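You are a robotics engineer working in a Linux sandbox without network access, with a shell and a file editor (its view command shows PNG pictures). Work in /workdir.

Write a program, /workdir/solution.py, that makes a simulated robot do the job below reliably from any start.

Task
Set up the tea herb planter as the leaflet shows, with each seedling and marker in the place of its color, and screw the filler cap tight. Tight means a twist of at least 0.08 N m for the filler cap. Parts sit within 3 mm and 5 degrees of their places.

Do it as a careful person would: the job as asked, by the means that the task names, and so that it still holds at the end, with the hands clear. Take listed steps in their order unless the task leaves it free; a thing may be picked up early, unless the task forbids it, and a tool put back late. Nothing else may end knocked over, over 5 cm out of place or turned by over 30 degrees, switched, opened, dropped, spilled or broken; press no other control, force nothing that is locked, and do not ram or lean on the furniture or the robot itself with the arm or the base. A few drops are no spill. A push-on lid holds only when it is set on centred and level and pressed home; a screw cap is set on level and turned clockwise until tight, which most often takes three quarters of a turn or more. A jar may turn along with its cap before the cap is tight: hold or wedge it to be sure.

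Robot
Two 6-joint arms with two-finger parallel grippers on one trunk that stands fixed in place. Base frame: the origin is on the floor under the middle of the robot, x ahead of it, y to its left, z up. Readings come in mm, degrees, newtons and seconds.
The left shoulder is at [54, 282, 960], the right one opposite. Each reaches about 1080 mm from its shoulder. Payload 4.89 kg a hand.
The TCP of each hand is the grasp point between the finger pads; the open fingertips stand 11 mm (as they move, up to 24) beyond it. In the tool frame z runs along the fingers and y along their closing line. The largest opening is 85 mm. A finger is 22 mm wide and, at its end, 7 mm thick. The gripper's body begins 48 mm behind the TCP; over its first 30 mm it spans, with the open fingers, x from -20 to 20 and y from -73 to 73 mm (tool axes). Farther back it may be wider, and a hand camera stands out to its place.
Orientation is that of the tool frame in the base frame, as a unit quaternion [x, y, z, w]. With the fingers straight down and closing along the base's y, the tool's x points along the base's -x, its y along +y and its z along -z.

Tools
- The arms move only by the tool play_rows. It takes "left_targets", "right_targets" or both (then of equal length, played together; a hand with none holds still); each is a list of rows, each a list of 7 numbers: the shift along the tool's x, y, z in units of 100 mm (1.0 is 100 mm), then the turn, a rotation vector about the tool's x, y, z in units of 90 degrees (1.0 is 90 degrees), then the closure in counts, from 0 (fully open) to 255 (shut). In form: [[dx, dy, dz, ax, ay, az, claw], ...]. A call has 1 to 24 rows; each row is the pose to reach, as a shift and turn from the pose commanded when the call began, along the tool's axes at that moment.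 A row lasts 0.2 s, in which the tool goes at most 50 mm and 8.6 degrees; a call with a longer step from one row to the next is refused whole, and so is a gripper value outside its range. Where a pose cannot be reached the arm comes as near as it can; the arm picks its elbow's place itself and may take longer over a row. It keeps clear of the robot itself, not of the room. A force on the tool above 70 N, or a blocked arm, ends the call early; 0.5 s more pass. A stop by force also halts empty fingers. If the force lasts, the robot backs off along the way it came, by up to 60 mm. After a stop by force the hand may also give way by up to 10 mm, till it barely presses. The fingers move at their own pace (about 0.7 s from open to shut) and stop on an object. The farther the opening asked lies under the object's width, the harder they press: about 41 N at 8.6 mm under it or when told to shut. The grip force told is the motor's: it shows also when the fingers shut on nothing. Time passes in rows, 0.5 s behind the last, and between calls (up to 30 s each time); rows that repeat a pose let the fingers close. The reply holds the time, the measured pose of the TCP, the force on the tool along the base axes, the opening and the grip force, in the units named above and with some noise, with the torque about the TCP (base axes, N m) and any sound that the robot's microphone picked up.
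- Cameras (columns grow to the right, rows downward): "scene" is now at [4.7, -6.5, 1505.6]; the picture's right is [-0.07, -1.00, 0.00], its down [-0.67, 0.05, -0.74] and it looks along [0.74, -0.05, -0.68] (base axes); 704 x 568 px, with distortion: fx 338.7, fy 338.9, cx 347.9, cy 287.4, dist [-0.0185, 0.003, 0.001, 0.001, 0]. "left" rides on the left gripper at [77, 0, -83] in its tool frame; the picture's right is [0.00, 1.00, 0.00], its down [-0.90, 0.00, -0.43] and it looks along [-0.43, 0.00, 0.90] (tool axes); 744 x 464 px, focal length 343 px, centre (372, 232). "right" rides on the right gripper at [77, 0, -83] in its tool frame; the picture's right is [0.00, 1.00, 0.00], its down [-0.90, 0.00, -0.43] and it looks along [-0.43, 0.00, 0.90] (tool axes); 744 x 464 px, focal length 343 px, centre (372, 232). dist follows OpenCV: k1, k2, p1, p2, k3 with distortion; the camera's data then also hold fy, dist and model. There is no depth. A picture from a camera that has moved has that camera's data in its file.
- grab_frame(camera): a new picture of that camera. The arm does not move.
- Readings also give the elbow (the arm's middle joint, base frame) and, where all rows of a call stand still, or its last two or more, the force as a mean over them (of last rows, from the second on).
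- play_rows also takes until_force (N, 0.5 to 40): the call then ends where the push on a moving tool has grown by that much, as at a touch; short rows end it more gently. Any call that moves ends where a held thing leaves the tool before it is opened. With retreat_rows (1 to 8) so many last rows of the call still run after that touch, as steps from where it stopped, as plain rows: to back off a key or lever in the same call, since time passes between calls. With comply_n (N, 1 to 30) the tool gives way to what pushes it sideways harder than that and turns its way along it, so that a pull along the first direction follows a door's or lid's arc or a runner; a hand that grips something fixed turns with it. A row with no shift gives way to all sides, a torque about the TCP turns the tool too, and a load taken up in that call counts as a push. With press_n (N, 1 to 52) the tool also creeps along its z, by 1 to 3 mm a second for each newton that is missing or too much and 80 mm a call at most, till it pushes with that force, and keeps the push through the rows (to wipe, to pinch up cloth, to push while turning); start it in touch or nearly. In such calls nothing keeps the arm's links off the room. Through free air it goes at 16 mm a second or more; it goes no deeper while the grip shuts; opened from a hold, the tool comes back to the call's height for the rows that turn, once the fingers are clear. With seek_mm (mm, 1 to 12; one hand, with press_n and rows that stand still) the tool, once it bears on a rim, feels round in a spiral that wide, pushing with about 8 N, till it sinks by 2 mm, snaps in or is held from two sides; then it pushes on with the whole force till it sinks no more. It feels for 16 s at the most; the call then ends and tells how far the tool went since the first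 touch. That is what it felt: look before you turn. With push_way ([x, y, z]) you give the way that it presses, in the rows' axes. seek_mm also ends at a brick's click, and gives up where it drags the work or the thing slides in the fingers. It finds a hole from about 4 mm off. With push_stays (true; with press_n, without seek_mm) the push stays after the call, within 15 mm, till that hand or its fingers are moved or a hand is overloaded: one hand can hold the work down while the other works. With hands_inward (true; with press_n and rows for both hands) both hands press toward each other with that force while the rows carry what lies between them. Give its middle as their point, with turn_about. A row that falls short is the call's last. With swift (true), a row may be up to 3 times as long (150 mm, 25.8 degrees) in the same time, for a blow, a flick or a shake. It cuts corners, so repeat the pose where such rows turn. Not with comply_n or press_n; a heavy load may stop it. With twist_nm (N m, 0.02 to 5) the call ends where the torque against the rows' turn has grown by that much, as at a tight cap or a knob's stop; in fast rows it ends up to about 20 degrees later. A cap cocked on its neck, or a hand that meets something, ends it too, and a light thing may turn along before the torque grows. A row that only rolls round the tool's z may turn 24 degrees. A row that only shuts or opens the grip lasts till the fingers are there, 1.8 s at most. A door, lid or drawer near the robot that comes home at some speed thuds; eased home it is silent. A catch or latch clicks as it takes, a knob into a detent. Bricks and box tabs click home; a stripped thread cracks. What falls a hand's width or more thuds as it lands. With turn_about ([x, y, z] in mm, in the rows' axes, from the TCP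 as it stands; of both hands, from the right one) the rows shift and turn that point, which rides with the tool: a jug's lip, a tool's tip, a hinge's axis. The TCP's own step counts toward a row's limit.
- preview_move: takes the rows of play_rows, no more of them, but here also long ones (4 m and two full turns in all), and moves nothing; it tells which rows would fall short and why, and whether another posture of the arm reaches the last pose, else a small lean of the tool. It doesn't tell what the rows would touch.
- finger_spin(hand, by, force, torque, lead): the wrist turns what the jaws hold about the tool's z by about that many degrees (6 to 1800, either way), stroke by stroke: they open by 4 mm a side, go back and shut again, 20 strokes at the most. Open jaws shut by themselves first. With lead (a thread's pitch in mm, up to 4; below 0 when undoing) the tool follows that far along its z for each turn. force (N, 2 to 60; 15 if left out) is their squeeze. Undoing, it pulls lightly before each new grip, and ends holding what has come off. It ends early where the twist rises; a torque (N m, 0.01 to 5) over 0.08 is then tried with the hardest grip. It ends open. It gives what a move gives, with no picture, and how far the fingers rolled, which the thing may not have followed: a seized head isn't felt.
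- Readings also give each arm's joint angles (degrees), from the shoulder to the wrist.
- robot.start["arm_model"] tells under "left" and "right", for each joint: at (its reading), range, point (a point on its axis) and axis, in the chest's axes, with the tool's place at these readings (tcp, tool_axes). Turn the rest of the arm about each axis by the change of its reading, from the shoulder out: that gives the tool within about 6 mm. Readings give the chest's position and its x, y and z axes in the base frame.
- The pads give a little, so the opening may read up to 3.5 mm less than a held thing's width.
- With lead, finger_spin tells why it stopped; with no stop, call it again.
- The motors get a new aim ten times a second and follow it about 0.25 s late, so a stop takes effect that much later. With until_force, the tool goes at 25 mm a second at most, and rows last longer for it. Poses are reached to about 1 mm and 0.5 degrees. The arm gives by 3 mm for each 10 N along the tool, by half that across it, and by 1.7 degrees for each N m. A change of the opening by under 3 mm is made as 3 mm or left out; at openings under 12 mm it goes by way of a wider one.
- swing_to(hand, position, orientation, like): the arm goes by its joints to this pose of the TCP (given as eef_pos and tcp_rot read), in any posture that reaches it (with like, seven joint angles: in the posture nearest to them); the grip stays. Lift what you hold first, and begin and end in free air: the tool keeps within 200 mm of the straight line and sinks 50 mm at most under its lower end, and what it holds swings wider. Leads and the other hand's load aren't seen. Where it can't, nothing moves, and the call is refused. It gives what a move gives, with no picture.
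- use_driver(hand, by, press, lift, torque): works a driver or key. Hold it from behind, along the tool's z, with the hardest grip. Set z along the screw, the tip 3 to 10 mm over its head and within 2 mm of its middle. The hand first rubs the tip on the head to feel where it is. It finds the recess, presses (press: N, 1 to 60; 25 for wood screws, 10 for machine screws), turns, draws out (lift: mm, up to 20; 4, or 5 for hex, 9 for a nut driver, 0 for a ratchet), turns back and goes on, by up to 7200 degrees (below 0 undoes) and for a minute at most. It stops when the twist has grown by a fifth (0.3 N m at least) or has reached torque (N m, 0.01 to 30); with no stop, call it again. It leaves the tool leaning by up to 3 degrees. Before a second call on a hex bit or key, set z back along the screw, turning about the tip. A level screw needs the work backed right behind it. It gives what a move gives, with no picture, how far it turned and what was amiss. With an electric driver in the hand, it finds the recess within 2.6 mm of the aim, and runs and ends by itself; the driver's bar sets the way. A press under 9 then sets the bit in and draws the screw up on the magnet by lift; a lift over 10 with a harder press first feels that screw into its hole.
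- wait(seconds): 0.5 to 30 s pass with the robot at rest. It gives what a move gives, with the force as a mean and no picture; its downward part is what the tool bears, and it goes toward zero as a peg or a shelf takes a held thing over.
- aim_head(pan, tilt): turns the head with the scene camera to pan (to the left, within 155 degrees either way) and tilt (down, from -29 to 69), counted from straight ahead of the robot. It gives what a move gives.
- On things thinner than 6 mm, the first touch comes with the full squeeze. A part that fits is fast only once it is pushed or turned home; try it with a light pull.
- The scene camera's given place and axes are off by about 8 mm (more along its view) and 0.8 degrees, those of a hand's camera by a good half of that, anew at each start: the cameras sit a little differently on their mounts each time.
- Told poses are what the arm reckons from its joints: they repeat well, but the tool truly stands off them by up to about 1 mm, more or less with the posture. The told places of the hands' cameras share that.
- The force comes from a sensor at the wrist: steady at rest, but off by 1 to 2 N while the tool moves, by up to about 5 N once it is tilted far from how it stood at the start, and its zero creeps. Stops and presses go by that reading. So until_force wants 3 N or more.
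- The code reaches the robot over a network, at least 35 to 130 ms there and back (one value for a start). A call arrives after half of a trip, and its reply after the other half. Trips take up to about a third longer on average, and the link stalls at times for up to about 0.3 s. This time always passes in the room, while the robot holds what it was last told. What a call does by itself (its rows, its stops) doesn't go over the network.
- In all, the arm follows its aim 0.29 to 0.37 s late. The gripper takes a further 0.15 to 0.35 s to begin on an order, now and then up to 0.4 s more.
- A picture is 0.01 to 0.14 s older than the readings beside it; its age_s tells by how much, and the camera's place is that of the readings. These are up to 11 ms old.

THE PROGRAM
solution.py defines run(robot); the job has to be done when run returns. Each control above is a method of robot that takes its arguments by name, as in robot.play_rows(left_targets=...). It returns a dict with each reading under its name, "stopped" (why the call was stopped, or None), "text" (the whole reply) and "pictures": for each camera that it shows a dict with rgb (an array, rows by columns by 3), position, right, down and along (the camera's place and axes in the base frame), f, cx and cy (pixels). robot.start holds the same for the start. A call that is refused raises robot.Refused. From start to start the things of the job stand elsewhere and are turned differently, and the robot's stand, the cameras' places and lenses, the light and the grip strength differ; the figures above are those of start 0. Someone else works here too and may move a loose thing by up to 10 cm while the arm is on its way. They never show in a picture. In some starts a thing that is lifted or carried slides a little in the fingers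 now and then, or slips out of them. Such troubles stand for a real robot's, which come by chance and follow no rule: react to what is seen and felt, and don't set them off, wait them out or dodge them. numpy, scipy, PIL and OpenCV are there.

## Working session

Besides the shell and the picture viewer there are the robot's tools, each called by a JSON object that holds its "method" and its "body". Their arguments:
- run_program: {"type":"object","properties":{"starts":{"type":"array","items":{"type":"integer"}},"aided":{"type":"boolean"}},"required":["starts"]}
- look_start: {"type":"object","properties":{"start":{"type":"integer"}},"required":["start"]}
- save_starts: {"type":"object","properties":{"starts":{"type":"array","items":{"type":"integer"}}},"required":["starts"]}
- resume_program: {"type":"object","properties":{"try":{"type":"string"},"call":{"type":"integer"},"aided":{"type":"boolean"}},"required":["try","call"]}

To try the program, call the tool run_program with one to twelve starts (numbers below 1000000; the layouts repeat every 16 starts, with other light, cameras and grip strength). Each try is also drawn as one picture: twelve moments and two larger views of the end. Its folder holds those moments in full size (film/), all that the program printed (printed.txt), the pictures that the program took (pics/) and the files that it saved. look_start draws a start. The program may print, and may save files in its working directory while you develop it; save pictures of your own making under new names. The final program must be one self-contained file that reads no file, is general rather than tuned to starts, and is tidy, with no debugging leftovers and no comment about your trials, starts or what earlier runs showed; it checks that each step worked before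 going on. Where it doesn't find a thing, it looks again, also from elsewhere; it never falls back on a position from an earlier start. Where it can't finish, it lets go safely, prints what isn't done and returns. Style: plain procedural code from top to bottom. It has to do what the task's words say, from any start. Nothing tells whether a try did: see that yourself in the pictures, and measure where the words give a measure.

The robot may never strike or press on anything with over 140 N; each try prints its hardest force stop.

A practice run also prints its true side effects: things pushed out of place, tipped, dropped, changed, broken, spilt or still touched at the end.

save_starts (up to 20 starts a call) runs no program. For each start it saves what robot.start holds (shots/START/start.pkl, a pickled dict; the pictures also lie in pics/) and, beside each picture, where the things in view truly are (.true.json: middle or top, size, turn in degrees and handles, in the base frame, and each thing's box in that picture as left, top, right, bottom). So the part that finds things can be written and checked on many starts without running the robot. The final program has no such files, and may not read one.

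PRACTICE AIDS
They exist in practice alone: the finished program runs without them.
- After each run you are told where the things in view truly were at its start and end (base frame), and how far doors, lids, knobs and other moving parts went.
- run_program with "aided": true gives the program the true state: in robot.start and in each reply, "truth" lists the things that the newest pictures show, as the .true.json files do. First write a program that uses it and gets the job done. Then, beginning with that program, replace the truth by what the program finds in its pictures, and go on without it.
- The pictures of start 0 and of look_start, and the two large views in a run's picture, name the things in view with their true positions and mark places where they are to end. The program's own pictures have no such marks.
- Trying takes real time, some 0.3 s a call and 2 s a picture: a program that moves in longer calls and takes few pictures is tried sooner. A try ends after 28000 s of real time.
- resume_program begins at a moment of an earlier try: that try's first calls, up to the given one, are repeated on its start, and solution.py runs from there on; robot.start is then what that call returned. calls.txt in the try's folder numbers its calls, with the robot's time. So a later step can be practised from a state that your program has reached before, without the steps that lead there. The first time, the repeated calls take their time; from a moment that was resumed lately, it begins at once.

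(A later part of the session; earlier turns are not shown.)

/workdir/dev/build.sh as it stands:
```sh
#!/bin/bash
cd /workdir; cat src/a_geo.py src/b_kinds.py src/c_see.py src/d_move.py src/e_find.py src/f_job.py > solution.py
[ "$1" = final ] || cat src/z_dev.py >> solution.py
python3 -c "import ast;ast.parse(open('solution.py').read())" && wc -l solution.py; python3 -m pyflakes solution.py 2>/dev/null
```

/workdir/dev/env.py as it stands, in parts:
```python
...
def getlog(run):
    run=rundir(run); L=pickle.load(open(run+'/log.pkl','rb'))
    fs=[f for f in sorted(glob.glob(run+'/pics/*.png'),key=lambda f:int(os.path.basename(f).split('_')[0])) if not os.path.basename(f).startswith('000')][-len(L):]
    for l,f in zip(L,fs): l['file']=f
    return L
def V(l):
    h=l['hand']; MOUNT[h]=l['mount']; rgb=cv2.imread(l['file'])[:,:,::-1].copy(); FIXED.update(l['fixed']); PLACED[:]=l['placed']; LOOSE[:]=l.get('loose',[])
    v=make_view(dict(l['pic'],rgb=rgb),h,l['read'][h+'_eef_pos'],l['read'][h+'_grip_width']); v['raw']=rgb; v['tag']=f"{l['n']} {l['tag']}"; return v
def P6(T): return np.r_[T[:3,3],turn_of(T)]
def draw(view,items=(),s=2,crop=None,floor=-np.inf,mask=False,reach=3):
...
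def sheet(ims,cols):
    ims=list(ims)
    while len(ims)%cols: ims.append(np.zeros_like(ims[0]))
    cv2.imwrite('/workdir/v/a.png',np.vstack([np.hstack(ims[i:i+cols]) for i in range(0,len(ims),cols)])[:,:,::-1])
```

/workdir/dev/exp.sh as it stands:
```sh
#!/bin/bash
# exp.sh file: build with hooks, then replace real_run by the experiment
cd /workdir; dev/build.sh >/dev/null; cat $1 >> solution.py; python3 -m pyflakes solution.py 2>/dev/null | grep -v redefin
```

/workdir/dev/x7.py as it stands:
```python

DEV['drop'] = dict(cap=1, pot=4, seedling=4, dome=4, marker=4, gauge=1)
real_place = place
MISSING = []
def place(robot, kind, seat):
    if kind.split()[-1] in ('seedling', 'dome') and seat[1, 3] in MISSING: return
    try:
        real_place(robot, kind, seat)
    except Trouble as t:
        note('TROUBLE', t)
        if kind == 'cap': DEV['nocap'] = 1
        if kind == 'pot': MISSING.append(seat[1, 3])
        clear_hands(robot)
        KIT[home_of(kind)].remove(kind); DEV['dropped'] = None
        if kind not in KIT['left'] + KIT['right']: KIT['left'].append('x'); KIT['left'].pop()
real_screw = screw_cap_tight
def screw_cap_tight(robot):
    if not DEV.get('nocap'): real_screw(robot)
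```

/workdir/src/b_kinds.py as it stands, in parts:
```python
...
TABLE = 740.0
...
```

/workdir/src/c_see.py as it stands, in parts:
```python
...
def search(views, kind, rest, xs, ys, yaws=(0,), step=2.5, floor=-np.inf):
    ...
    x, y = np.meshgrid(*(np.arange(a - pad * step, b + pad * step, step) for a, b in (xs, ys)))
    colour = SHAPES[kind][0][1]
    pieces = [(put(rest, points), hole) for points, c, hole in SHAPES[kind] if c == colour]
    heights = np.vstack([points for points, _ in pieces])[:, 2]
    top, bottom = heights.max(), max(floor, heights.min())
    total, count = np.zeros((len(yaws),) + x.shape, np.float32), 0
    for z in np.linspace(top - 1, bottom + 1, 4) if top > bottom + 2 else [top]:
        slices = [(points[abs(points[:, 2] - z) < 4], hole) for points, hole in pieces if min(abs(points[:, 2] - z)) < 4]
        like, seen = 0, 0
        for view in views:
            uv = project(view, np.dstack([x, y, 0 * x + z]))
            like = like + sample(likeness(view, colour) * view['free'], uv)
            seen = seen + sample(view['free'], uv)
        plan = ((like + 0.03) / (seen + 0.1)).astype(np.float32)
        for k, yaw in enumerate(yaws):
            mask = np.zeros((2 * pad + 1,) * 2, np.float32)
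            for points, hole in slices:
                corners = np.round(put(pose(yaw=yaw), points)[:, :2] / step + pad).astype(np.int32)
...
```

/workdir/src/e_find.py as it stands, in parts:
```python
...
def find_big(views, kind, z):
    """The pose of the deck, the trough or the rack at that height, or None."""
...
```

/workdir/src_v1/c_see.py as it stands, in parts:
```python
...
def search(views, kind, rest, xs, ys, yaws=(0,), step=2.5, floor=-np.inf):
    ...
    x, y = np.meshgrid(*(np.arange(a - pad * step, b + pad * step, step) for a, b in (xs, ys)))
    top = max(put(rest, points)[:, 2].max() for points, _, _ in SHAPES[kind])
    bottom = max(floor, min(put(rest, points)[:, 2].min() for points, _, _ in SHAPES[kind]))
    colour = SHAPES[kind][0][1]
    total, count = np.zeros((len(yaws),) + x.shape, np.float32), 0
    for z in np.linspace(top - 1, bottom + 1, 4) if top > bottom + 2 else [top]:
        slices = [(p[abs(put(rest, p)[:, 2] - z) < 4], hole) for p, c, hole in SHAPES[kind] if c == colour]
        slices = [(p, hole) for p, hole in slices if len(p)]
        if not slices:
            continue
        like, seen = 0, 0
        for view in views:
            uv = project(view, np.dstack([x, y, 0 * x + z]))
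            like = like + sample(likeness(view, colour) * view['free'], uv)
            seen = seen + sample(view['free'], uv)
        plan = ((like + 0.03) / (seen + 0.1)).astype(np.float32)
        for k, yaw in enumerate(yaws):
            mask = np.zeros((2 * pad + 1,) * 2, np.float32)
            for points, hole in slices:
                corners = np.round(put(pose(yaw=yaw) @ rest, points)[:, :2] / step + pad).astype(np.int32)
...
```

{"method": "run_program", "body": {"starts": [2,6], "aided": true}}

```text
start 2: the program ran to its end; ended at 35 s after 24 calls; force stops 0; side effects: none; picture: runs/025_start2/film.png
truly, at the start (base frame, mm): planter trough middle [952.0, -75.0, 776.0], turned -92.0 degrees; planter deck middle [772.0, -53.0, 758.0], turned -96.0 degrees; filler strainer middle [819.0, 335.0, 760.0], turned -101.0 degrees; net pot middle [719.0, 181.0, 766.0], turned -96.0 degrees; net pot middle [722.0, 313.0, 766.0], turned -99.0 degrees; net pot middle [803.0, 180.0, 766.0], turned -91.0 degrees; net pot middle [810.0, 273.0, 766.0], turned -90.0 degrees; mint seedling middle [858.0, -330.0, 784.0], turned -91.0 degrees; chamomile seedling middle [746.0, -328.0, 784.0], turned -91.0 degrees; lavender seedling middle [914.0, -331.0, 784.0], turned -91.0 degrees; hibiscus seedling middle [802.0, -329.0, 784.0], turned -91.0 degrees; seedling dome middle [904.0, 160.0, 763.0], turned -83.0 degrees; seedling dome middle [881.0, 236.0, 763.0], turned -98.0 degrees; seedling dome middle [1031.0, 157.0, 763.0], turned -80.0 degrees; seedling dome middle [955.0, 296.0, 763.0], turned -92.0 degrees; mint marker middle [801.0, -392.0, 767.0], turned -91.0 degrees
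truly, at the end (base frame, mm): planter trough middle [952.0, -75.0, 776.0], turned -92.0 degrees; planter deck middle [772.0, -53.0, 758.0], turned -96.0 degrees; filler strainer middle [819.0, 335.0, 760.0], turned -101.0 degrees; net pot middle [719.0, 181.0, 766.0], turned -96.0 degrees; net pot middle [722.0, 313.0, 766.0], turned -99.0 degrees; net pot middle [803.0, 180.0, 766.0], turned -91.0 degrees; net pot middle [810.0, 273.0, 766.0], turned -90.0 degrees; mint seedling middle [858.0, -330.0, 784.0], turned -91.0 degrees; chamomile seedling middle [746.0, -328.0, 784.0], turned -91.0 degrees; lavender seedling middle [914.0, -331.0, 784.0], turned -91.0 degrees; hibiscus seedling middle [802.0, -329.0, 784.0], turned -91.0 degrees; seedling dome middle [904.0, 160.0, 763.0], turned -83.0 degrees; seedling dome middle [881.0, 236.0, 763.0], turned -98.0 degrees; seedling dome middle [1031.0, 157.0, 763.0], turned -80.0 degrees; seedling dome middle [955.0, 296.0, 763.0], turned -92.0 degrees; mint marker middle [801.0, -392.0, 767.0], turned -91.0 degrees
solution.py:360: RuntimeWarning: invalid value encountered in divide
  total[k] += cv2.filter2D(plan, -1, mask / mask.sum() - 0.6 * rim / rim.sum())
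Not done: the trough is nowhere to be seen. Not in place: strainer, cap, pot, dome, green seedling, yellow seedling, purple seedling, red seedling, green marker, yellow marker, purple marker, red marker, gauge.
placed 0 cpu 3

start 6: the program ran to its end; ended at 38 s after 24 calls; force stops 0; side effects: none; picture: runs/025_start6/film.png
truly, at the start (base frame, mm): planter trough middle [964.0, -39.0, 776.0], turned -94.0 degrees; planter deck middle [756.0, -99.0, 758.0], turned -95.0 degrees; filler strainer middle [784.0, 351.0, 760.0], turned -96.0 degrees; net pot middle [704.0, 143.0, 766.0], turned -107.0 degrees; net pot middle [729.0, 284.0, 766.0], turned -82.0 degrees; net pot middle [810.0, 181.0, 766.0], turned -60.0 degrees; net pot middle [813.0, 274.0, 766.0], turned -88.0 degrees; mint seedling middle [922.0, -366.0, 784.0], turned -104.0 degrees; chamomile seedling middle [813.0, -338.0, 784.0], turned -104.0 degrees; lavender seedling middle [976.0, -379.0, 784.0], turned -104.0 degrees; hibiscus seedling middle [867.0, -352.0, 784.0], turned -104.0 degrees; seedling dome middle [893.0, 201.0, 763.0], turned -81.0 degrees; seedling dome middle [899.0, 272.0, 763.0], turned -86.0 degrees; seedling dome middle [1023.0, 199.0, 763.0], turned -107.0 degrees; seedling dome middle [1053.0, 275.0, 763.0], turned -82.0 degrees; mint marker middle [852.0, -413.0, 767.0], turned -104.0 degrees
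truly, at the end (base frame, mm): planter trough middle [964.0, -39.0, 776.0], turned -94.0 degrees; planter deck middle [756.0, -99.0, 758.0], turned -95.0 degrees; filler strainer middle [784.0, 351.0, 760.0], turned -96.0 degrees; net pot middle [704.0, 143.0, 766.0], turned -107.0 degrees; net pot middle [729.0, 284.0, 766.0], turned -82.0 degrees; net pot middle [810.0, 181.0, 766.0], turned -60.0 degrees; net pot middle [813.0, 274.0, 766.0], turned -88.0 degrees; mint seedling middle [922.0, -366.0, 784.0], turned -104.0 degrees; chamomile seedling middle [813.0, -338.0, 784.0], turned -104.0 degrees; lavender seedling middle [976.0, -379.0, 784.0], turned -104.0 degrees; hibiscus seedling middle [867.0, -352.0, 784.0], turned -104.0 degrees; seedling dome middle [893.0, 201.0, 763.0], turned -81.0 degrees; seedling dome middle [899.0, 272.0, 763.0], turned -86.0 degrees; seedling dome middle [1023.0, 199.0, 763.0], turned -107.0 degrees; seedling dome middle [1053.0, 275.0, 763.0], turned -82.0 degrees; mint marker middle [852.0, -413.0, 767.0], turned -104.0 degrees
solution.py:360: RuntimeWarning: invalid value encountered in divide
  total[k] += cv2.filter2D(plan, -1, mask / mask.sum() - 0.6 * rim / rim.sum())
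Not done: the trough is nowhere to be seen. Not in place: strainer, cap, pot, dome, green seedling, yellow seedling, purple seedling, red seedling, green marker, yellow marker, purple marker, red marker, gauge.
placed 0 cpu 3
```

```bash
cd /workdir; python3 - <<'E'
s=open('src/c_see.py').read()
s=s.replace("""< 4]
        like, seen = 0, 0""","""< 4]
        if not slices:
            continue
        like, seen = 0, 0""")
open('src/c_see.py','w').write(s)
E
dev/exp.sh dev/x7.py; python3 - <<'E'
exec(open('/workdir/dev/env.py').read())
L=getlog('025_start2'); print(P6(find_big([V(L[6])],'trough',TABLE)))
E
```

```text
[952.5 -74.9 740.    0.    0.   -1.4]
```

{"method": "run_program", "body": {"starts": [2,6], "aided": true}}

```text
start 2: the program ran to its end; ended at 126 s after 77 calls; force stops 0; side effects: herb deck on the floor; picture: runs/026_start2/film.png
truly, at the start (base frame, mm): planter trough middle [952.0, -75.0, 776.0], turned -92.0 degrees; planter deck middle [772.0, -53.0, 758.0], turned -96.0 degrees; filler strainer middle [819.0, 335.0, 760.0], turned -101.0 degrees; net pot middle [719.0, 181.0, 766.0], turned -96.0 degrees; net pot middle [722.0, 313.0, 766.0], turned -99.0 degrees; net pot middle [803.0, 180.0, 766.0], turned -91.0 degrees; net pot middle [810.0, 273.0, 766.0], turned -90.0 degrees; mint seedling middle [858.0, -330.0, 784.0], turned -91.0 degrees; chamomile seedling middle [746.0, -328.0, 784.0], turned -91.0 degrees; lavender seedling middle [914.0, -331.0, 784.0], turned -91.0 degrees; hibiscus seedling middle [802.0, -329.0, 784.0], turned -91.0 degrees; seedling dome middle [904.0, 160.0, 763.0], turned -83.0 degrees; seedling dome middle [881.0, 236.0, 763.0], turned -98.0 degrees; seedling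 dome middle [1031.0, 157.0, 763.0], turned -80.0 degrees; seedling dome middle [955.0, 296.0, 763.0], turned -92.0 degrees; mint marker middle [801.0, -392.0, 767.0], turned -91.0 degrees
truly, at the end (base frame, mm): planter trough middle [775.0, -51.0, 776.0], turned -95.0 degrees; planter deck middle [628.0, 190.0, 69.0], turned -109.0 degrees; filler strainer middle [819.0, 335.0, 760.0], turned -101.0 degrees; net pot middle [719.0, 181.0, 766.0], turned -96.0 degrees; net pot middle [722.0, 313.0, 766.0], turned -99.0 degrees; net pot middle [803.0, 180.0, 766.0], turned -91.0 degrees; net pot middle [810.0, 273.0, 766.0], turned -90.0 degrees; mint seedling middle [858.0, -330.0, 784.0], turned -91.0 degrees; chamomile seedling middle [746.0, -328.0, 784.0], turned -91.0 degrees; lavender seedling middle [914.0, -331.0, 784.0], turned -91.0 degrees; hibiscus seedling middle [802.0, -329.0, 784.0], turned -91.0 degrees; seedling dome middle [904.0, 160.0, 763.0], turned -83.0 degrees; seedling dome middle [881.0, 236.0, 763.0], turned -98.0 degrees; seedling dome middle [1031.0, 157.0, 763.0], turned -80.0 degrees; seedling dome middle [955.0, 296.0, 763.0], turned -92.0 degrees; mint marker middle [801.0, -392.0, 767.0], turned -91.0 degrees
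Not done: the deck does not sit on the trough. Not in place: strainer, cap, pot, dome, green seedling, yellow seedling, purple seedling, red seedling, green marker, yellow marker, purple marker, red marker, gauge.
placed 0 cpu 5 75s fell right [824.8, -59.4, 872.0]

start 6: the program ran to its end; ended at 3247 s after 1630 calls; force stops 0; side effects: none; picture: runs/026_start6/film.png
truly, at the start (base frame, mm): planter trough middle [964.0, -39.0, 776.0], turned -94.0 degrees; planter deck middle [756.0, -99.0, 758.0], turned -95.0 degrees; filler strainer middle [784.0, 351.0, 760.0], turned -96.0 degrees; net pot middle [704.0, 143.0, 766.0], turned -107.0 degrees; net pot middle [729.0, 284.0, 766.0], turned -82.0 degrees; net pot middle [810.0, 181.0, 766.0], turned -60.0 degrees; net pot middle [813.0, 274.0, 766.0], turned -88.0 degrees; mint seedling middle [922.0, -366.0, 784.0], turned -104.0 degrees; chamomile seedling middle [813.0, -338.0, 784.0], turned -104.0 degrees; lavender seedling middle [976.0, -379.0, 784.0], turned -104.0 degrees; hibiscus seedling middle [867.0, -352.0, 784.0], turned -104.0 degrees; seedling dome middle [893.0, 201.0, 763.0], turned -81.0 degrees; seedling dome middle [899.0, 272.0, 763.0], turned -86.0 degrees; seedling dome middle [1023.0, 199.0, 763.0], turned -107.0 degrees; seedling dome middle [1053.0, 275.0, 763.0], turned -82.0 degrees; mint marker middle [852.0, -413.0, 767.0], turned -104.0 degrees
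truly, at the end (base frame, mm): planter trough middle [765.0, -83.0, 776.0], turned -94.0 degrees; planter deck middle [764.0, -83.0, 822.0], turned -94.0 degrees; filler strainer middle [777.0, -223.0, 824.0], turned -118.0 degrees; net pot middle [768.0, -154.0, 807.0], turned 172.0 degrees; net pot middle [782.0, 52.0, 807.0], turned -5.0 degrees; net pot middle [772.0, -86.0, 807.0], turned -34.0 degrees; net pot middle [777.0, -14.0, 807.0], turned -35.0 degrees; mint seedling middle [783.0, 53.0, 823.0], turned -109.0 degrees; chamomile seedling middle [777.0, -13.0, 824.0], turned -30.0 degrees; lavender seedling middle [772.0, -88.0, 823.0], turned -68.0 degrees; hibiscus seedling middle [767.0, -154.0, 823.0], turned -113.0 degrees; seedling dome middle [979.0, 113.0, 765.0], turned -30.0 degrees; seedling dome middle [926.0, -6.0, 763.0], turned 127.0 degrees; seedling dome middle [780.0, -51.0, 851.0], turned 93.0 degrees; seedling dome middle [782.0, 53.0, 847.0], turned 173.0 degrees; chamomile marker middle [749.0, -48.0, 836.0], turned -93.0 degrees
58s DROP pot [ 780 -112  836]; 292s found pot [766 -91 810  41  50]; 359s found pot [899   0 740   0   0]; 427s DROP pot [791 -75 836]; 445s found pot [773 -85 780   0 -42]; 472s DROP pot [806 147 755]; 491s found pot [796 169 740   0   0]; 554s DROP pot [759  81 836]; 572s found pot [778  76 820   0   0]; 635s DROP green seedling [ 883 -211  838]; 652s found green seedling [ 869 -210  740    0    0]; 716s DROP yellow seedling [ 822 -301  838]; 749s found yellow seedling [ 811 -298  761   17   74]; 761s not taken yellow seedling; 794s found yellow seedling [ 811 -299  762   17   75]; 852s found yellow seedling [ 900 -240  740    0    0]; 912s DROP purple seedling [ 972 -355  838]; 930s found purple seedling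 [ 959 -356  763    0    0]; 994s DROP red seedling [ 823 -238  856]; 1012s found red seedling [ 810 -241  820    0    0]; 1076s DROP dome [880  72 836]; 1110s found dome [ 993  117  756   43 -179]; 1120s not taken dome; 1135s found dome [972  94 760  76  66]; 1135s TROUBLE there is no way to take the dome where it is; 1180s DROP dome [799 -75 878]; 1216s found dome [973  95 759  75  67]; 1216s TROUBLE there is no way to take the dome where it is; 1246s DROP dome [865 172 803]; 1281s found dome [903  88 749   0  85]; 1290s not taken dome; 1321s found dome [ 925   -5  749    0 -180]; 1382s stuck; 1428s found dome [926  -6 787 180   9]; 1428s TROUBLE there is no way to take the dome where it is; 1462s DROP dome [1014  209  755]; 1508s stuck; 1656s stuck; 1680s found dome [1034  287  740    0    0]; 1748s DROP green marker [ 790 -191  877]; 1781s found green marker [ 883 -199  746   93  147]; 1781s TROUBLE there is no way to take the green marker where it is; 1819s DROP yellow marker [749 -52 877]; 1838s found yellow marker [747 -66 823  52  85]; 1838s TROUBLE there is no way to take the yellow marker where it is; 1872s DROP purple marker [ 748 -174  874]; 1892s found purple marker [ 732 -186  824   92 -157]; 1981s stuck; 2039s found purple marker [ 702 -192  853  166  -40]; 2039s TROUBLE there is no way to take the purple marker where it is; 2072s DROP red marker [ 834 -339  832]; 2108s found red marker [ 827 -333  766    6   -5]; 2175s DROP gauge [ 854 -428  865]; 2280s found gauge [ 854 -419  763    0  -27]; 2353s stuck; 2493s found gauge [ 859 -419  763    0   50]; 2561s stuck; 2628s found gauge [ 860 -418  763    0  -45]; 2741s does not sit gauge; 3240s found gauge [1209  552  747  123  178]; 3240s TROUBLE there is no way to take the gauge where it is
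```

```bash
cd /workdir; awk '$1>60' runs/026_start2/trace.txt | cut -c1-150 | head -30
```

```text
  64.3 look 18 right take:deck w 25.9 gf 0.0
  64.3 refit take deck share 1.00 moved [-0.1  0.1  0. ]
  70.8 play right ['until_force'] z 785.4 of 785.2 F [-0.4, 0.2, -0.2] 
  72.3 set_fingers right 0 -> 12.0 gf 26.1
  72.3 take deck [   0.9   53.5   29.4  126.8 -127.4   -0.2]
  74.6 play right [] z 872.0 of 885.5 F [0.2, 0.4, -0.2] stopped in row 8 (right hand): the held thing left the tool;
  74.6 NOTE fell right [824.8, -59.4, 872.0]
  74.6 plan_move left trough at [952 -75 740   0   0] w4 [-91.4  10. ] -> [952 -75 740   0   0] [-91.4  10. ]
  76.5 set_fingers left 30 -> 30.0 gf 0.0
  81.9 look 19 left take:trough w 30.0 gf 0.0
  81.9 refit take trough share 0.99 moved [-0.4 -1.6  0. ]
  88.4 play left ['until_force'] z 822.4 of 821.7 F [0.9, 0.0, 0.7] 
  90.1 set_fingers left 0 -> 4.0 gf 23.4
  90.1 take trough [-135.9   62.9  107.7 -122.  -122.2   10.9]
  96.9 set_fingers left 24 -> 24.0 gf 0.0
 106.4 look 20 left seat_deck w 24.0 gf 0.1
 106.4 fit trough share 1.00 moved [ 0.8  1.6  0.2  0.  -0.   0.3]
 110.6 look 21 left seat_deck w 24.0 gf 0.1
 110.6 fit deck share 0.00 moved [ 0.  0.  0.  0.  0. -0.]
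 114.6 play right ['until_force'] z 847.4 of 847.9 F [-0.1, 0.4, 0.6] 
 116.5 set_fingers right 26 -> 25.9 gf 0.1
 123.0 look 22 left seat_deck w 24.0 gf 0.1
 123.0 fit deck share 0.00 moved [-0. -0.  0.  0.  0.  0.]
 123.0 locate_deck False [774.1 -51.4 819.9   0.1   0.1  -5.3]
```

View /workdir/runs/026_start2/film.png

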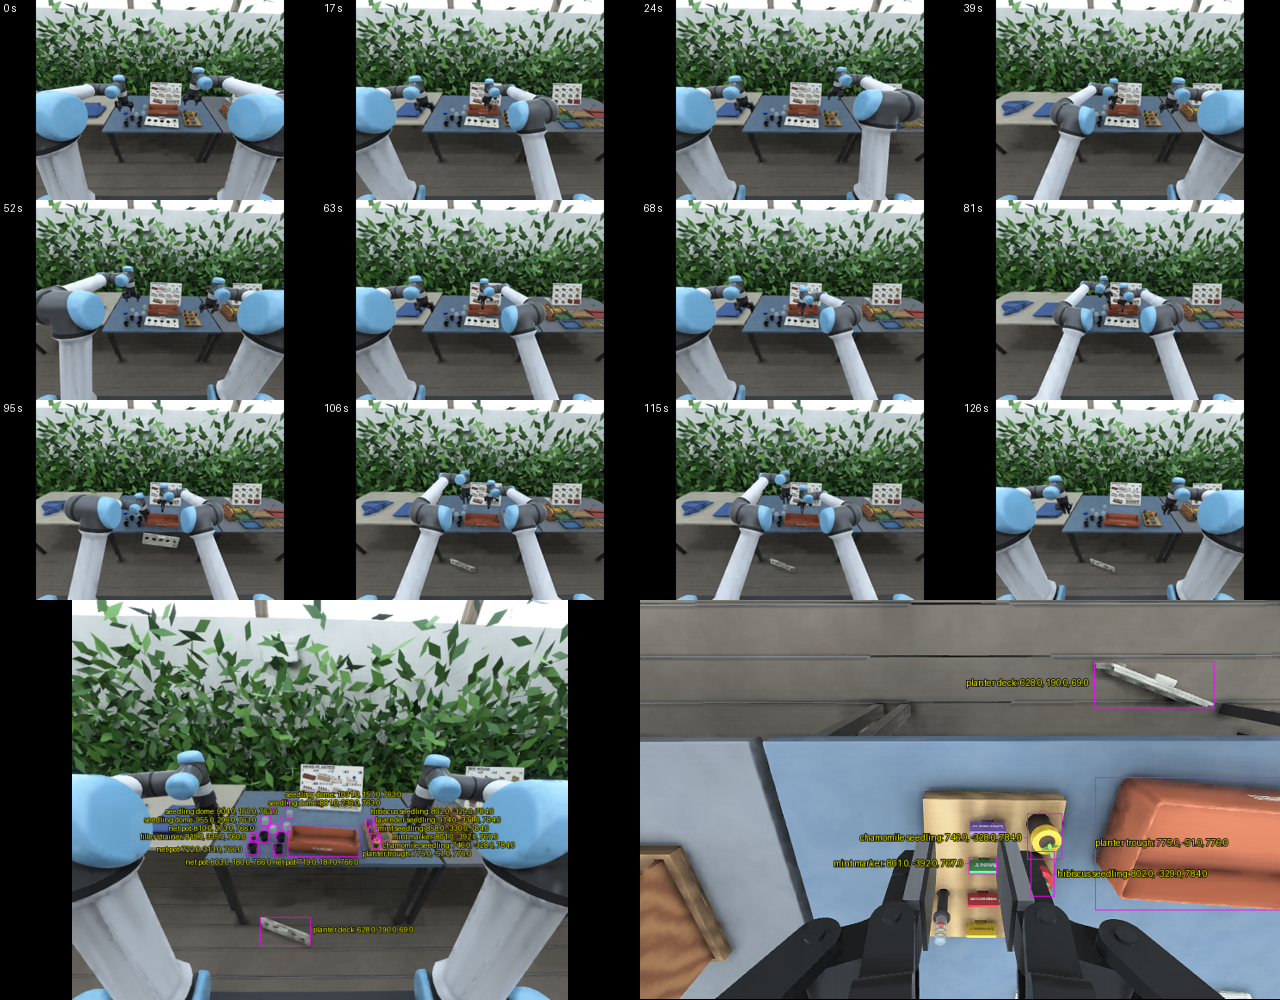

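```bash
cd /workdir; awk '$1>1070 && $1<1700' runs/026_start6/trace.txt | grep -v "set_fingers\|look \|fit deck\|locate_deck\|play" | cut -c1-150 | head -70
```

```text
1075.6 NOTE DROP dome [880  72 836]
1094.0 colour_spots ([978.1 115.9 768.5] [1015.   136.5  746. ] [991.3  80.  745.3])
1110.5 colour_spots ([977.3 112.5 764. ] [1016.6  129.6  746.7] [996.2  68.5 744.8])
1110.5 any_pose dome point [977.3 112.5 764. ] -> [ 993  117  756   43 -179] 0.64
1110.5 NOTE found dome [ 993  117  756   43 -179]
1110.5 plan_move left dome at [ 993  117  756   43 -179] w48.5 [-10.   22.2] -> [820 160 740   0   0] [ 30. -20.]
1119.9 refit take dome share 0.33 moved [-2.8  1.3  0. ]
1119.9 NOTE not taken dome
1135.4 colour_spots ([976.9 112.6 764.3] [1016.6  129.1  747.1] [998.6  70.9 745. ])
1135.4 colour_spots ([977.1 113.3 764.2] [1016.9  130.5  747.1] [998.   72.1 745.5])
1135.4 any_pose dome point [977.1 113.3 764.2] -> [972  94 760  76  66] 0.62
1135.4 NOTE found dome [972  94 760  76  66]
1135.4 plan_move left dome at [972  94 760  76  66] none
1135.4 plan_move right dome at [972  94 760  76  66] none
1135.4 plan_move right dome at [972  94 760  76  66] none
1135.4 plan_move left dome at [972  94 760  76  66] none
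1135.4 NOTE TROUBLE there is no way to take the dome where it is
1144.7 survey domd1023,199 domd1054,275 domd900,276
1144.7 plan_move left dome at [1023  199  740    0    0] w48.5 [-165.  -30.] -> [ 773  -84  823    0 -174] [115.7 -30. ]
1154.4 refit take dome share 1.00 moved [-0.5 -0.2  0. ]
1162.9 take dome [-17.   -0.1  42.    0.2 149.9   0.5]
1179.5 NOTE DROP dome [799 -75 878]
1199.5 colour_spots ([969.6  95.1 770.4] [1001.3  145.8  751.3] [784.4 -51.1 857.5])
1215.9 colour_spots ([975.2 115.  762.3] [1015.9  134.9  747. ] [1005.7   79.4  744.8])
1215.9 any_pose dome point [975.2 115.  762.3] -> [973  95 759  75  67] 0.60
1215.9 NOTE found dome [973  95 759  75  67]
1215.9 plan_move left dome at [973  95 759  75  67] none
1215.9 plan_move right dome at [973  95 759  75  67] none
1215.9 plan_move right dome at [973  95 759  75  67] none
1215.9 plan_move left dome at [973  95 759  75  67] none
1215.9 NOTE TROUBLE there is no way to take the dome where it is
1225.1 survey domd1054,275 domd900,277
1225.1 plan_move left dome at [900 277 740   0   0] w48.5 [0. 0.] -> [ 778  -15  823    0 -174] [25.7  0. ]
1229.9 refit take dome share 0.84 moved [-1.  -0.9  0. ]
1238.8 take dome [   0.1   -0.    45.6   -0.  -179.9   -0.2]
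1246.5 NOTE DROP dome [865 172 803]
1264.9 colour_spots ([903.5  87.5 768.9] [979.8 113.  762.6] [924.6  50.8 746.7])
1281.4 colour_spots ([903.5  87.8 766. ] [982.3 113.4 760.4] [783.3 -56.4 846.2])
1281.4 any_pose dome point [903.5  87.8 766. ] -> [903  88 749   0  85] 0.89
1281.4 NOTE found dome [903  88 749   0  85]
1281.4 plan_move left dome at [903  88 749   0  85] w48.5 [-5. 10.] -> [ 778  -15  823    0 -174] [25.7 10. ]
1289.9 refit take dome share 0.04 moved [ 0.9 -1.7  0. ]
1289.9 NOTE not taken dome
1304.9 colour_spots ([922.1  -4.  768.3] [979.5 113.2 760.7] [782.8 -59.9 843.4])
1321.4 colour_spots ([926.8  -5.8 768.6] [983.3 111.4 753.9] [782.6 -58.3 841. ])
1321.4 any_pose dome point [926.8  -5.8 768.6] -> [ 925   -5  749    0 -180] 0.74
1321.4 NOTE found dome [ 925   -5  749    0 -180]
1321.4 plan_move left dome at [ 925   -5  749    0 -180] w48.5 [135.4 -20.2] -> [ 778  -15  823    0 -174] [ 40.7 -20. ]
1327.9 refit take dome share 1.00 moved [-0.1  0.3  0. ]
1336.6 take dome [-10.7  -0.   43.5  -0.  160.1   0.1]
1381.7 NOTE stuck
1427.8 colour_spots ([926.4  -5.8 768.4] [984.8 111.3 753.8] [778.3 -58.2 839.7])
1427.8 colour_spots ([926.8  -6.1 768.5] [985.2 110.9 753.6] [778.6 -58.1 839.9])
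1427.8 any_pose dome point [926.8  -6.1 768.5] -> [926  -6 787 180   9] 0.72
1427.8 NOTE found dome [926  -6 787 180   9]
1427.8 plan_move left dome at [926  -6 787 180   9] none
1427.8 plan_move right dome at [926  -6 787 180   9] none
1427.8 plan_move right dome at [926  -6 787 180   9] none
1427.8 plan_move left dome at [926  -6 787 180   9] none
1427.8 NOTE TROUBLE there is no way to take the dome where it is
1437.4 survey domd1054,275
1437.4 plan_move left dome at [1054  275  740    0    0] w48.5 [150. -30.] -> [783  54 822   0 101] [ 40.6 -30. ]
1447.4 refit take dome share 1.00 moved [-0.7 -0.1  0. ]
1456.3 take dome [-16.2  -0.   41.4  -0.4 149.7  -0.1]
1461.8 NOTE DROP dome [1014  209  755]
1508.0 NOTE stuck
1656.0 NOTE stuck
1679.5 colour_spots ([1034.9  287.3  756.4] [972.  116.8 769.7] [999.9  86.2 747.6])
1679.5 colour_spots ([1035.7  287.3  756.4] [973.1 116.4 769.3] [997.9  82.8 747.7])
1679.5 any_pose dome point [1035.7  287.3  756.4] -> [1034  287  740    0    0] 0.85
```

```bash
cd /workdir; cat > dev/t18.py <<'E'
exec(open('/workdir/dev/env.py').read())
L=getlog(sys.argv[1]); ims=[]
hs=[l for l in L if l['tag'].startswith('hunt') and sys.argv[2] in l['tag']]
for i in range(0,len(hs),3):
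    l=hs[i]; print(i//3,l['n'],round(l['read']['clock']),[(np.array(t['centre']).astype(int).tolist(),t['tilt']) for t in hs[i+2]['truth'] if sys.argv[2] in t['name']])
for i in map(int,sys.argv[3:]):
    ims+= [draw(V(l),(),0.7) for l in hs[3*i:3*i+3]]
if ims: sheet(ims,3)
E
python3 dev/t18.py 026_start6 dome 1 2 4 7
```

```text
0 142 1082 [([979, 113, 765], 90), ([899, 276, 763], 0), ([1023, 199, 763], 0), ([1053, 275, 763], 0)]
1 145 1098 [([979, 113, 765], 90), ([899, 276, 763], 0), ([1023, 199, 763], 0), ([1053, 275, 763], 0)]
2 149 1123 [([979, 113, 765], 90), ([899, 276, 763], 0), ([1023, 199, 763], 0), ([1053, 275, 763], 0)]
3 156 1187 [([979, 113, 765], 90), ([899, 276, 763], 0), ([790, -51, 855], 40), ([1053, 275, 763], 0)]
4 159 1204 [([979, 113, 765], 90), ([899, 276, 763], 0), ([790, -51, 855], 40), ([1053, 275, 763], 0)]
5 166 1253 [([979, 113, 765], 90), ([903, 88, 763], 180), ([790, -51, 855], 40), ([1053, 275, 763], 0)]
6 169 1269 [([979, 113, 765], 90), ([903, 88, 763], 180), ([790, -51, 855], 40), ([1053, 275, 763], 0)]
7 173 1293 [([979, 113, 765], 90), ([925, -5, 763], 180), ([790, -51, 855], 40), ([1053, 275, 763], 0)]
8 176 1309 [([979, 113, 765], 90), ([925, -5, 763], 180), ([790, -51, 855], 40), ([1053, 275, 763], 0)]
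9 182 1416 [([979, 113, 765], 90), ([926, -6, 763], 180), ([781, -51, 851], 85), ([1053, 275, 763], 0)]
10 191 1667 [([979, 113, 765], 90), ([926, -6, 763], 180), ([780, -50, 851], 85), ([1034, 288, 763], 0)]
```

View /workdir/v/a.png

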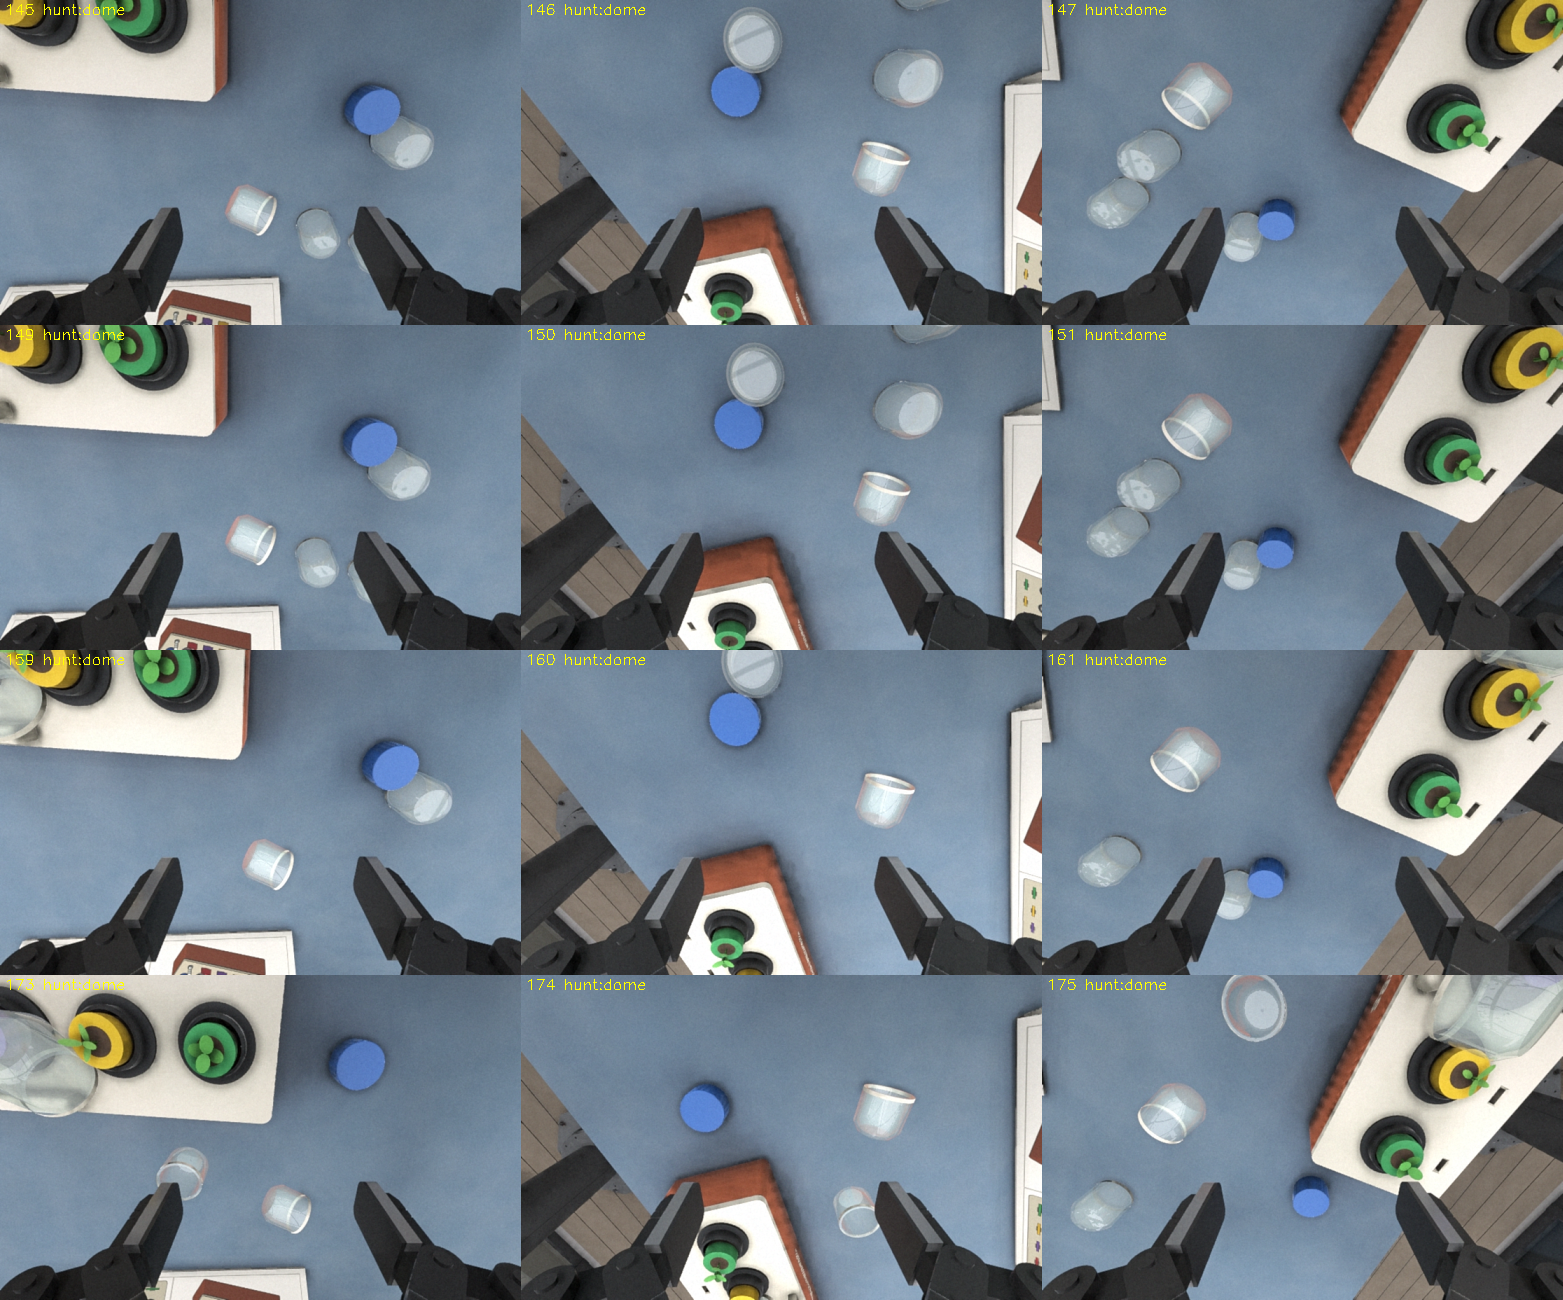

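```bash
cd /workdir; awk '$1>150 && $1<362' runs/026_start6/trace.txt | grep -v "set_fingers\|look \|fit deck\|locate_deck\|play\|survey" | cut -c1-130 | head -40; python3 dev/t18.py 026_start6 cap | cut -c1-100; python3 dev/t18.py 026_start6 marker | cut -c1-150; awk '$1>1890 && $1<2040' runs/026_start6/trace.txt | grep -v "set_fingers" | cut -c1-130 | head -24
```

```text
 161.3 refit sits strainer share 1.00 moved [0.1 0.7 0. ]
 168.2 plan_move left cap at [893 384 740   0   0] w45 [-0. 20.] -> [ 779 -221  831    0  171] [-19.4  20.1]
 173.7 refit take cap share 0.95 moved [-0.5  0.3  0. ]
 182.4 take cap [   7.7   -0.    35.5    0.2 -160.1   -0.2]
 192.3 NOTE DROP cap [861  93 836]
 209.7 colour_spots ([865.2 245.4 752.6] [853.4 209.9 776.2])
 226.1 colour_spots ([864.3 240.3 759.2])
 226.1 any_pose cap point [864.3 240.3 759.2] -> [866 242 740   0   0] 0.94
 226.1 NOTE found cap [866 242 740   0   0]
 226.1 plan_move left cap at [866 242 740   0   0] none
 226.1 plan_move right cap at [866 242 740   0   0] none
 226.1 plan_move right cap at [866 242 740   0   0] none
 226.1 plan_move left cap at [866 242 740   0   0] none
 226.1 plan_move left cap at [866 242 740   0   0] none
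 226.1 plan_move right cap at [866 242 740   0   0] none
 226.1 NOTE TROUBLE there is no way to take the cap where it is
 236.0 plan_move left pot at [705 142 740   0   0] w39 [-30.  10.] -> [ 768 -152  779    0  171] [10.6 10.1]
 241.7 refit take pot share 0.80 moved [-0.4  0.5  0. ]
 250.4 take pot [   8.9   -0.4   68.3   -0.4 -170.2   -0.7]
 258.1 NOTE DROP pot [ 780 -112  836]
 275.2 colour_spots ([779.6 -74.1 837.3] [845.5 -38.6 751.6] [838.6 -70.  783.7])
 291.6 colour_spots ([777.7 -76.9 836. ] [800.3 -55.4 870.1] [842.5 -65.4 752.4])
 291.6 any_pose pot point [777.7 -76.9 836. ] -> [766 -91 810  41  50] 0.86
 291.6 NOTE found pot [766 -91 810  41  50]
 291.6 plan_move left pot at [766 -91 810  41  50] w39 [-141.8   10.3] -> [900   0 740   0   0] [ 90. -30.]
 303.5 refit take pot share 0.97 moved [ 0.4 -0.2  0. ]
 309.5 take pot [-28.5   0.2  63.9  -0.3 149.8  -0.4]
 359.3 colour_spots ([902.2  -0.5 754.3] [675.5 -56.  827.7] [872.9   4.5 797.7])
 359.3 colour_spots ([902.6  -1.1 754.1] [676.5 -57.  830.4] [717.9 -65.8 853.7])
 359.3 any_pose pot point [902.6  -1.1 754.1] -> [899   0 740   0   0] 0.78
 359.3 NOTE found pot [899   0 740   0   0]
 359.3 plan_move left pot at [899   0 740   0   0] w39 [-1.2 20. ] -> [ 768 -152  779    0  171] [-4.4 20.1]
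0 32 198 []
1 35 214 []
0 201 1753 [([865, -187, 742], 90)]
1 204 1769 [([865, -187, 742], 90)]
2 211 1826 [([865, -187, 742], 90)]
3 218 1880 [([865, -187, 742], 90)]
4 226 2010 [([865, -187, 742], 90)]
5 229 2027 [([865, -187, 742], 90)]
6 236 2079 [([865, -187, 742], 90)]
7 239 2096 [([865, -187, 742], 90)]
1891.7 look 220 right hunt:purple marker w 85.2 gf 0.1
1891.7 colour_spots ([ 707.6 -196.2  828.8] [ 678.5 -202.9  771.9] [ 677.5 -250.1  748.2])
1891.7 colour_spots ([ 706.4 -196.5  827.8] [ 681.2 -195.2  768.5] [ 675.4 -248.2  749.4])
1891.7 any_pose purple marker point [ 706.4 -196.5  827.8] -> [ 732 -186  824   92 -157] 0.83
1891.7 NOTE found purple marker [ 732 -186  824   92 -157]
1891.7 plan_move right purple marker at [ 732 -186  824   92 -157] w42 [-157.3  -16.5] -> [ 721  -81  798    0 -142] [-4.2 75. ]
1905.7 look 221 right take:purple marker w 54.3 gf 0.1
1905.7 refit take purple marker share 0.94 moved [-0.1 -0.   0. ]
1912.4 play right ['until_force'] z 846.7 of 846.8 F [0.8, 0.2, 2.0] 
1913.8 take purple marker [  32.6    0.    33.3  143.    -0.  -109.2]
1923.2 look 222 right bring:purple marker w 42.0 gf 17.2
1923.2 fit deck share 0.68 moved [  3.6 -30.1   0.5   0.4   0.    4.8]
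1923.2 locate_deck True [ 765.9 -113.3  820.5    0.4   -0.     0.6]
1925.0 look 223 right bring:purple marker w 42.0 gf 17.6
1925.0 fit deck share 0.71 moved [  7.8 -18.4  -0.7   0.1   1.6  -1. ]
1925.0 locate_deck True [ 773.9 -131.6  819.3    0.1    1.6   -0.4]
1926.8 look 224 right bring:purple marker w 42.0 gf 17.5
1926.8 fit deck share 0.51 moved [-7.3 -9.9 -1.3  0.5  1.2 -2.1]
1926.8 locate_deck False [ 773.9 -131.6  819.3    0.1    1.6   -0.4]
1932.6 play right ['until_force'] z 861.4 of 841.3 F [0.9, -0.9, 3.8] stopped in row 14 (right hand): the force on the tool change
1940.8 play right ['until_force'] z 861.3 of 841.3 F [1.2, -0.7, 2.2] stopped in row 15 (right hand): the force on the tool change
1948.8 play right ['until_force'] z 861.2 of 841.3 F [1.0, 0.0, 3.3] stopped in row 14 (right hand): the force on the tool change
1957.0 play right ['until_force'] z 861.5 of 841.3 F [1.3, 0.2, 3.7] stopped in row 14 (right hand): the force on the tool change
1964.9 play right ['until_force'] z 861.1 of 839.4 F [1.4, -0.7, 3.9] stopped in row 13 (right hand): the force on the tool change
```

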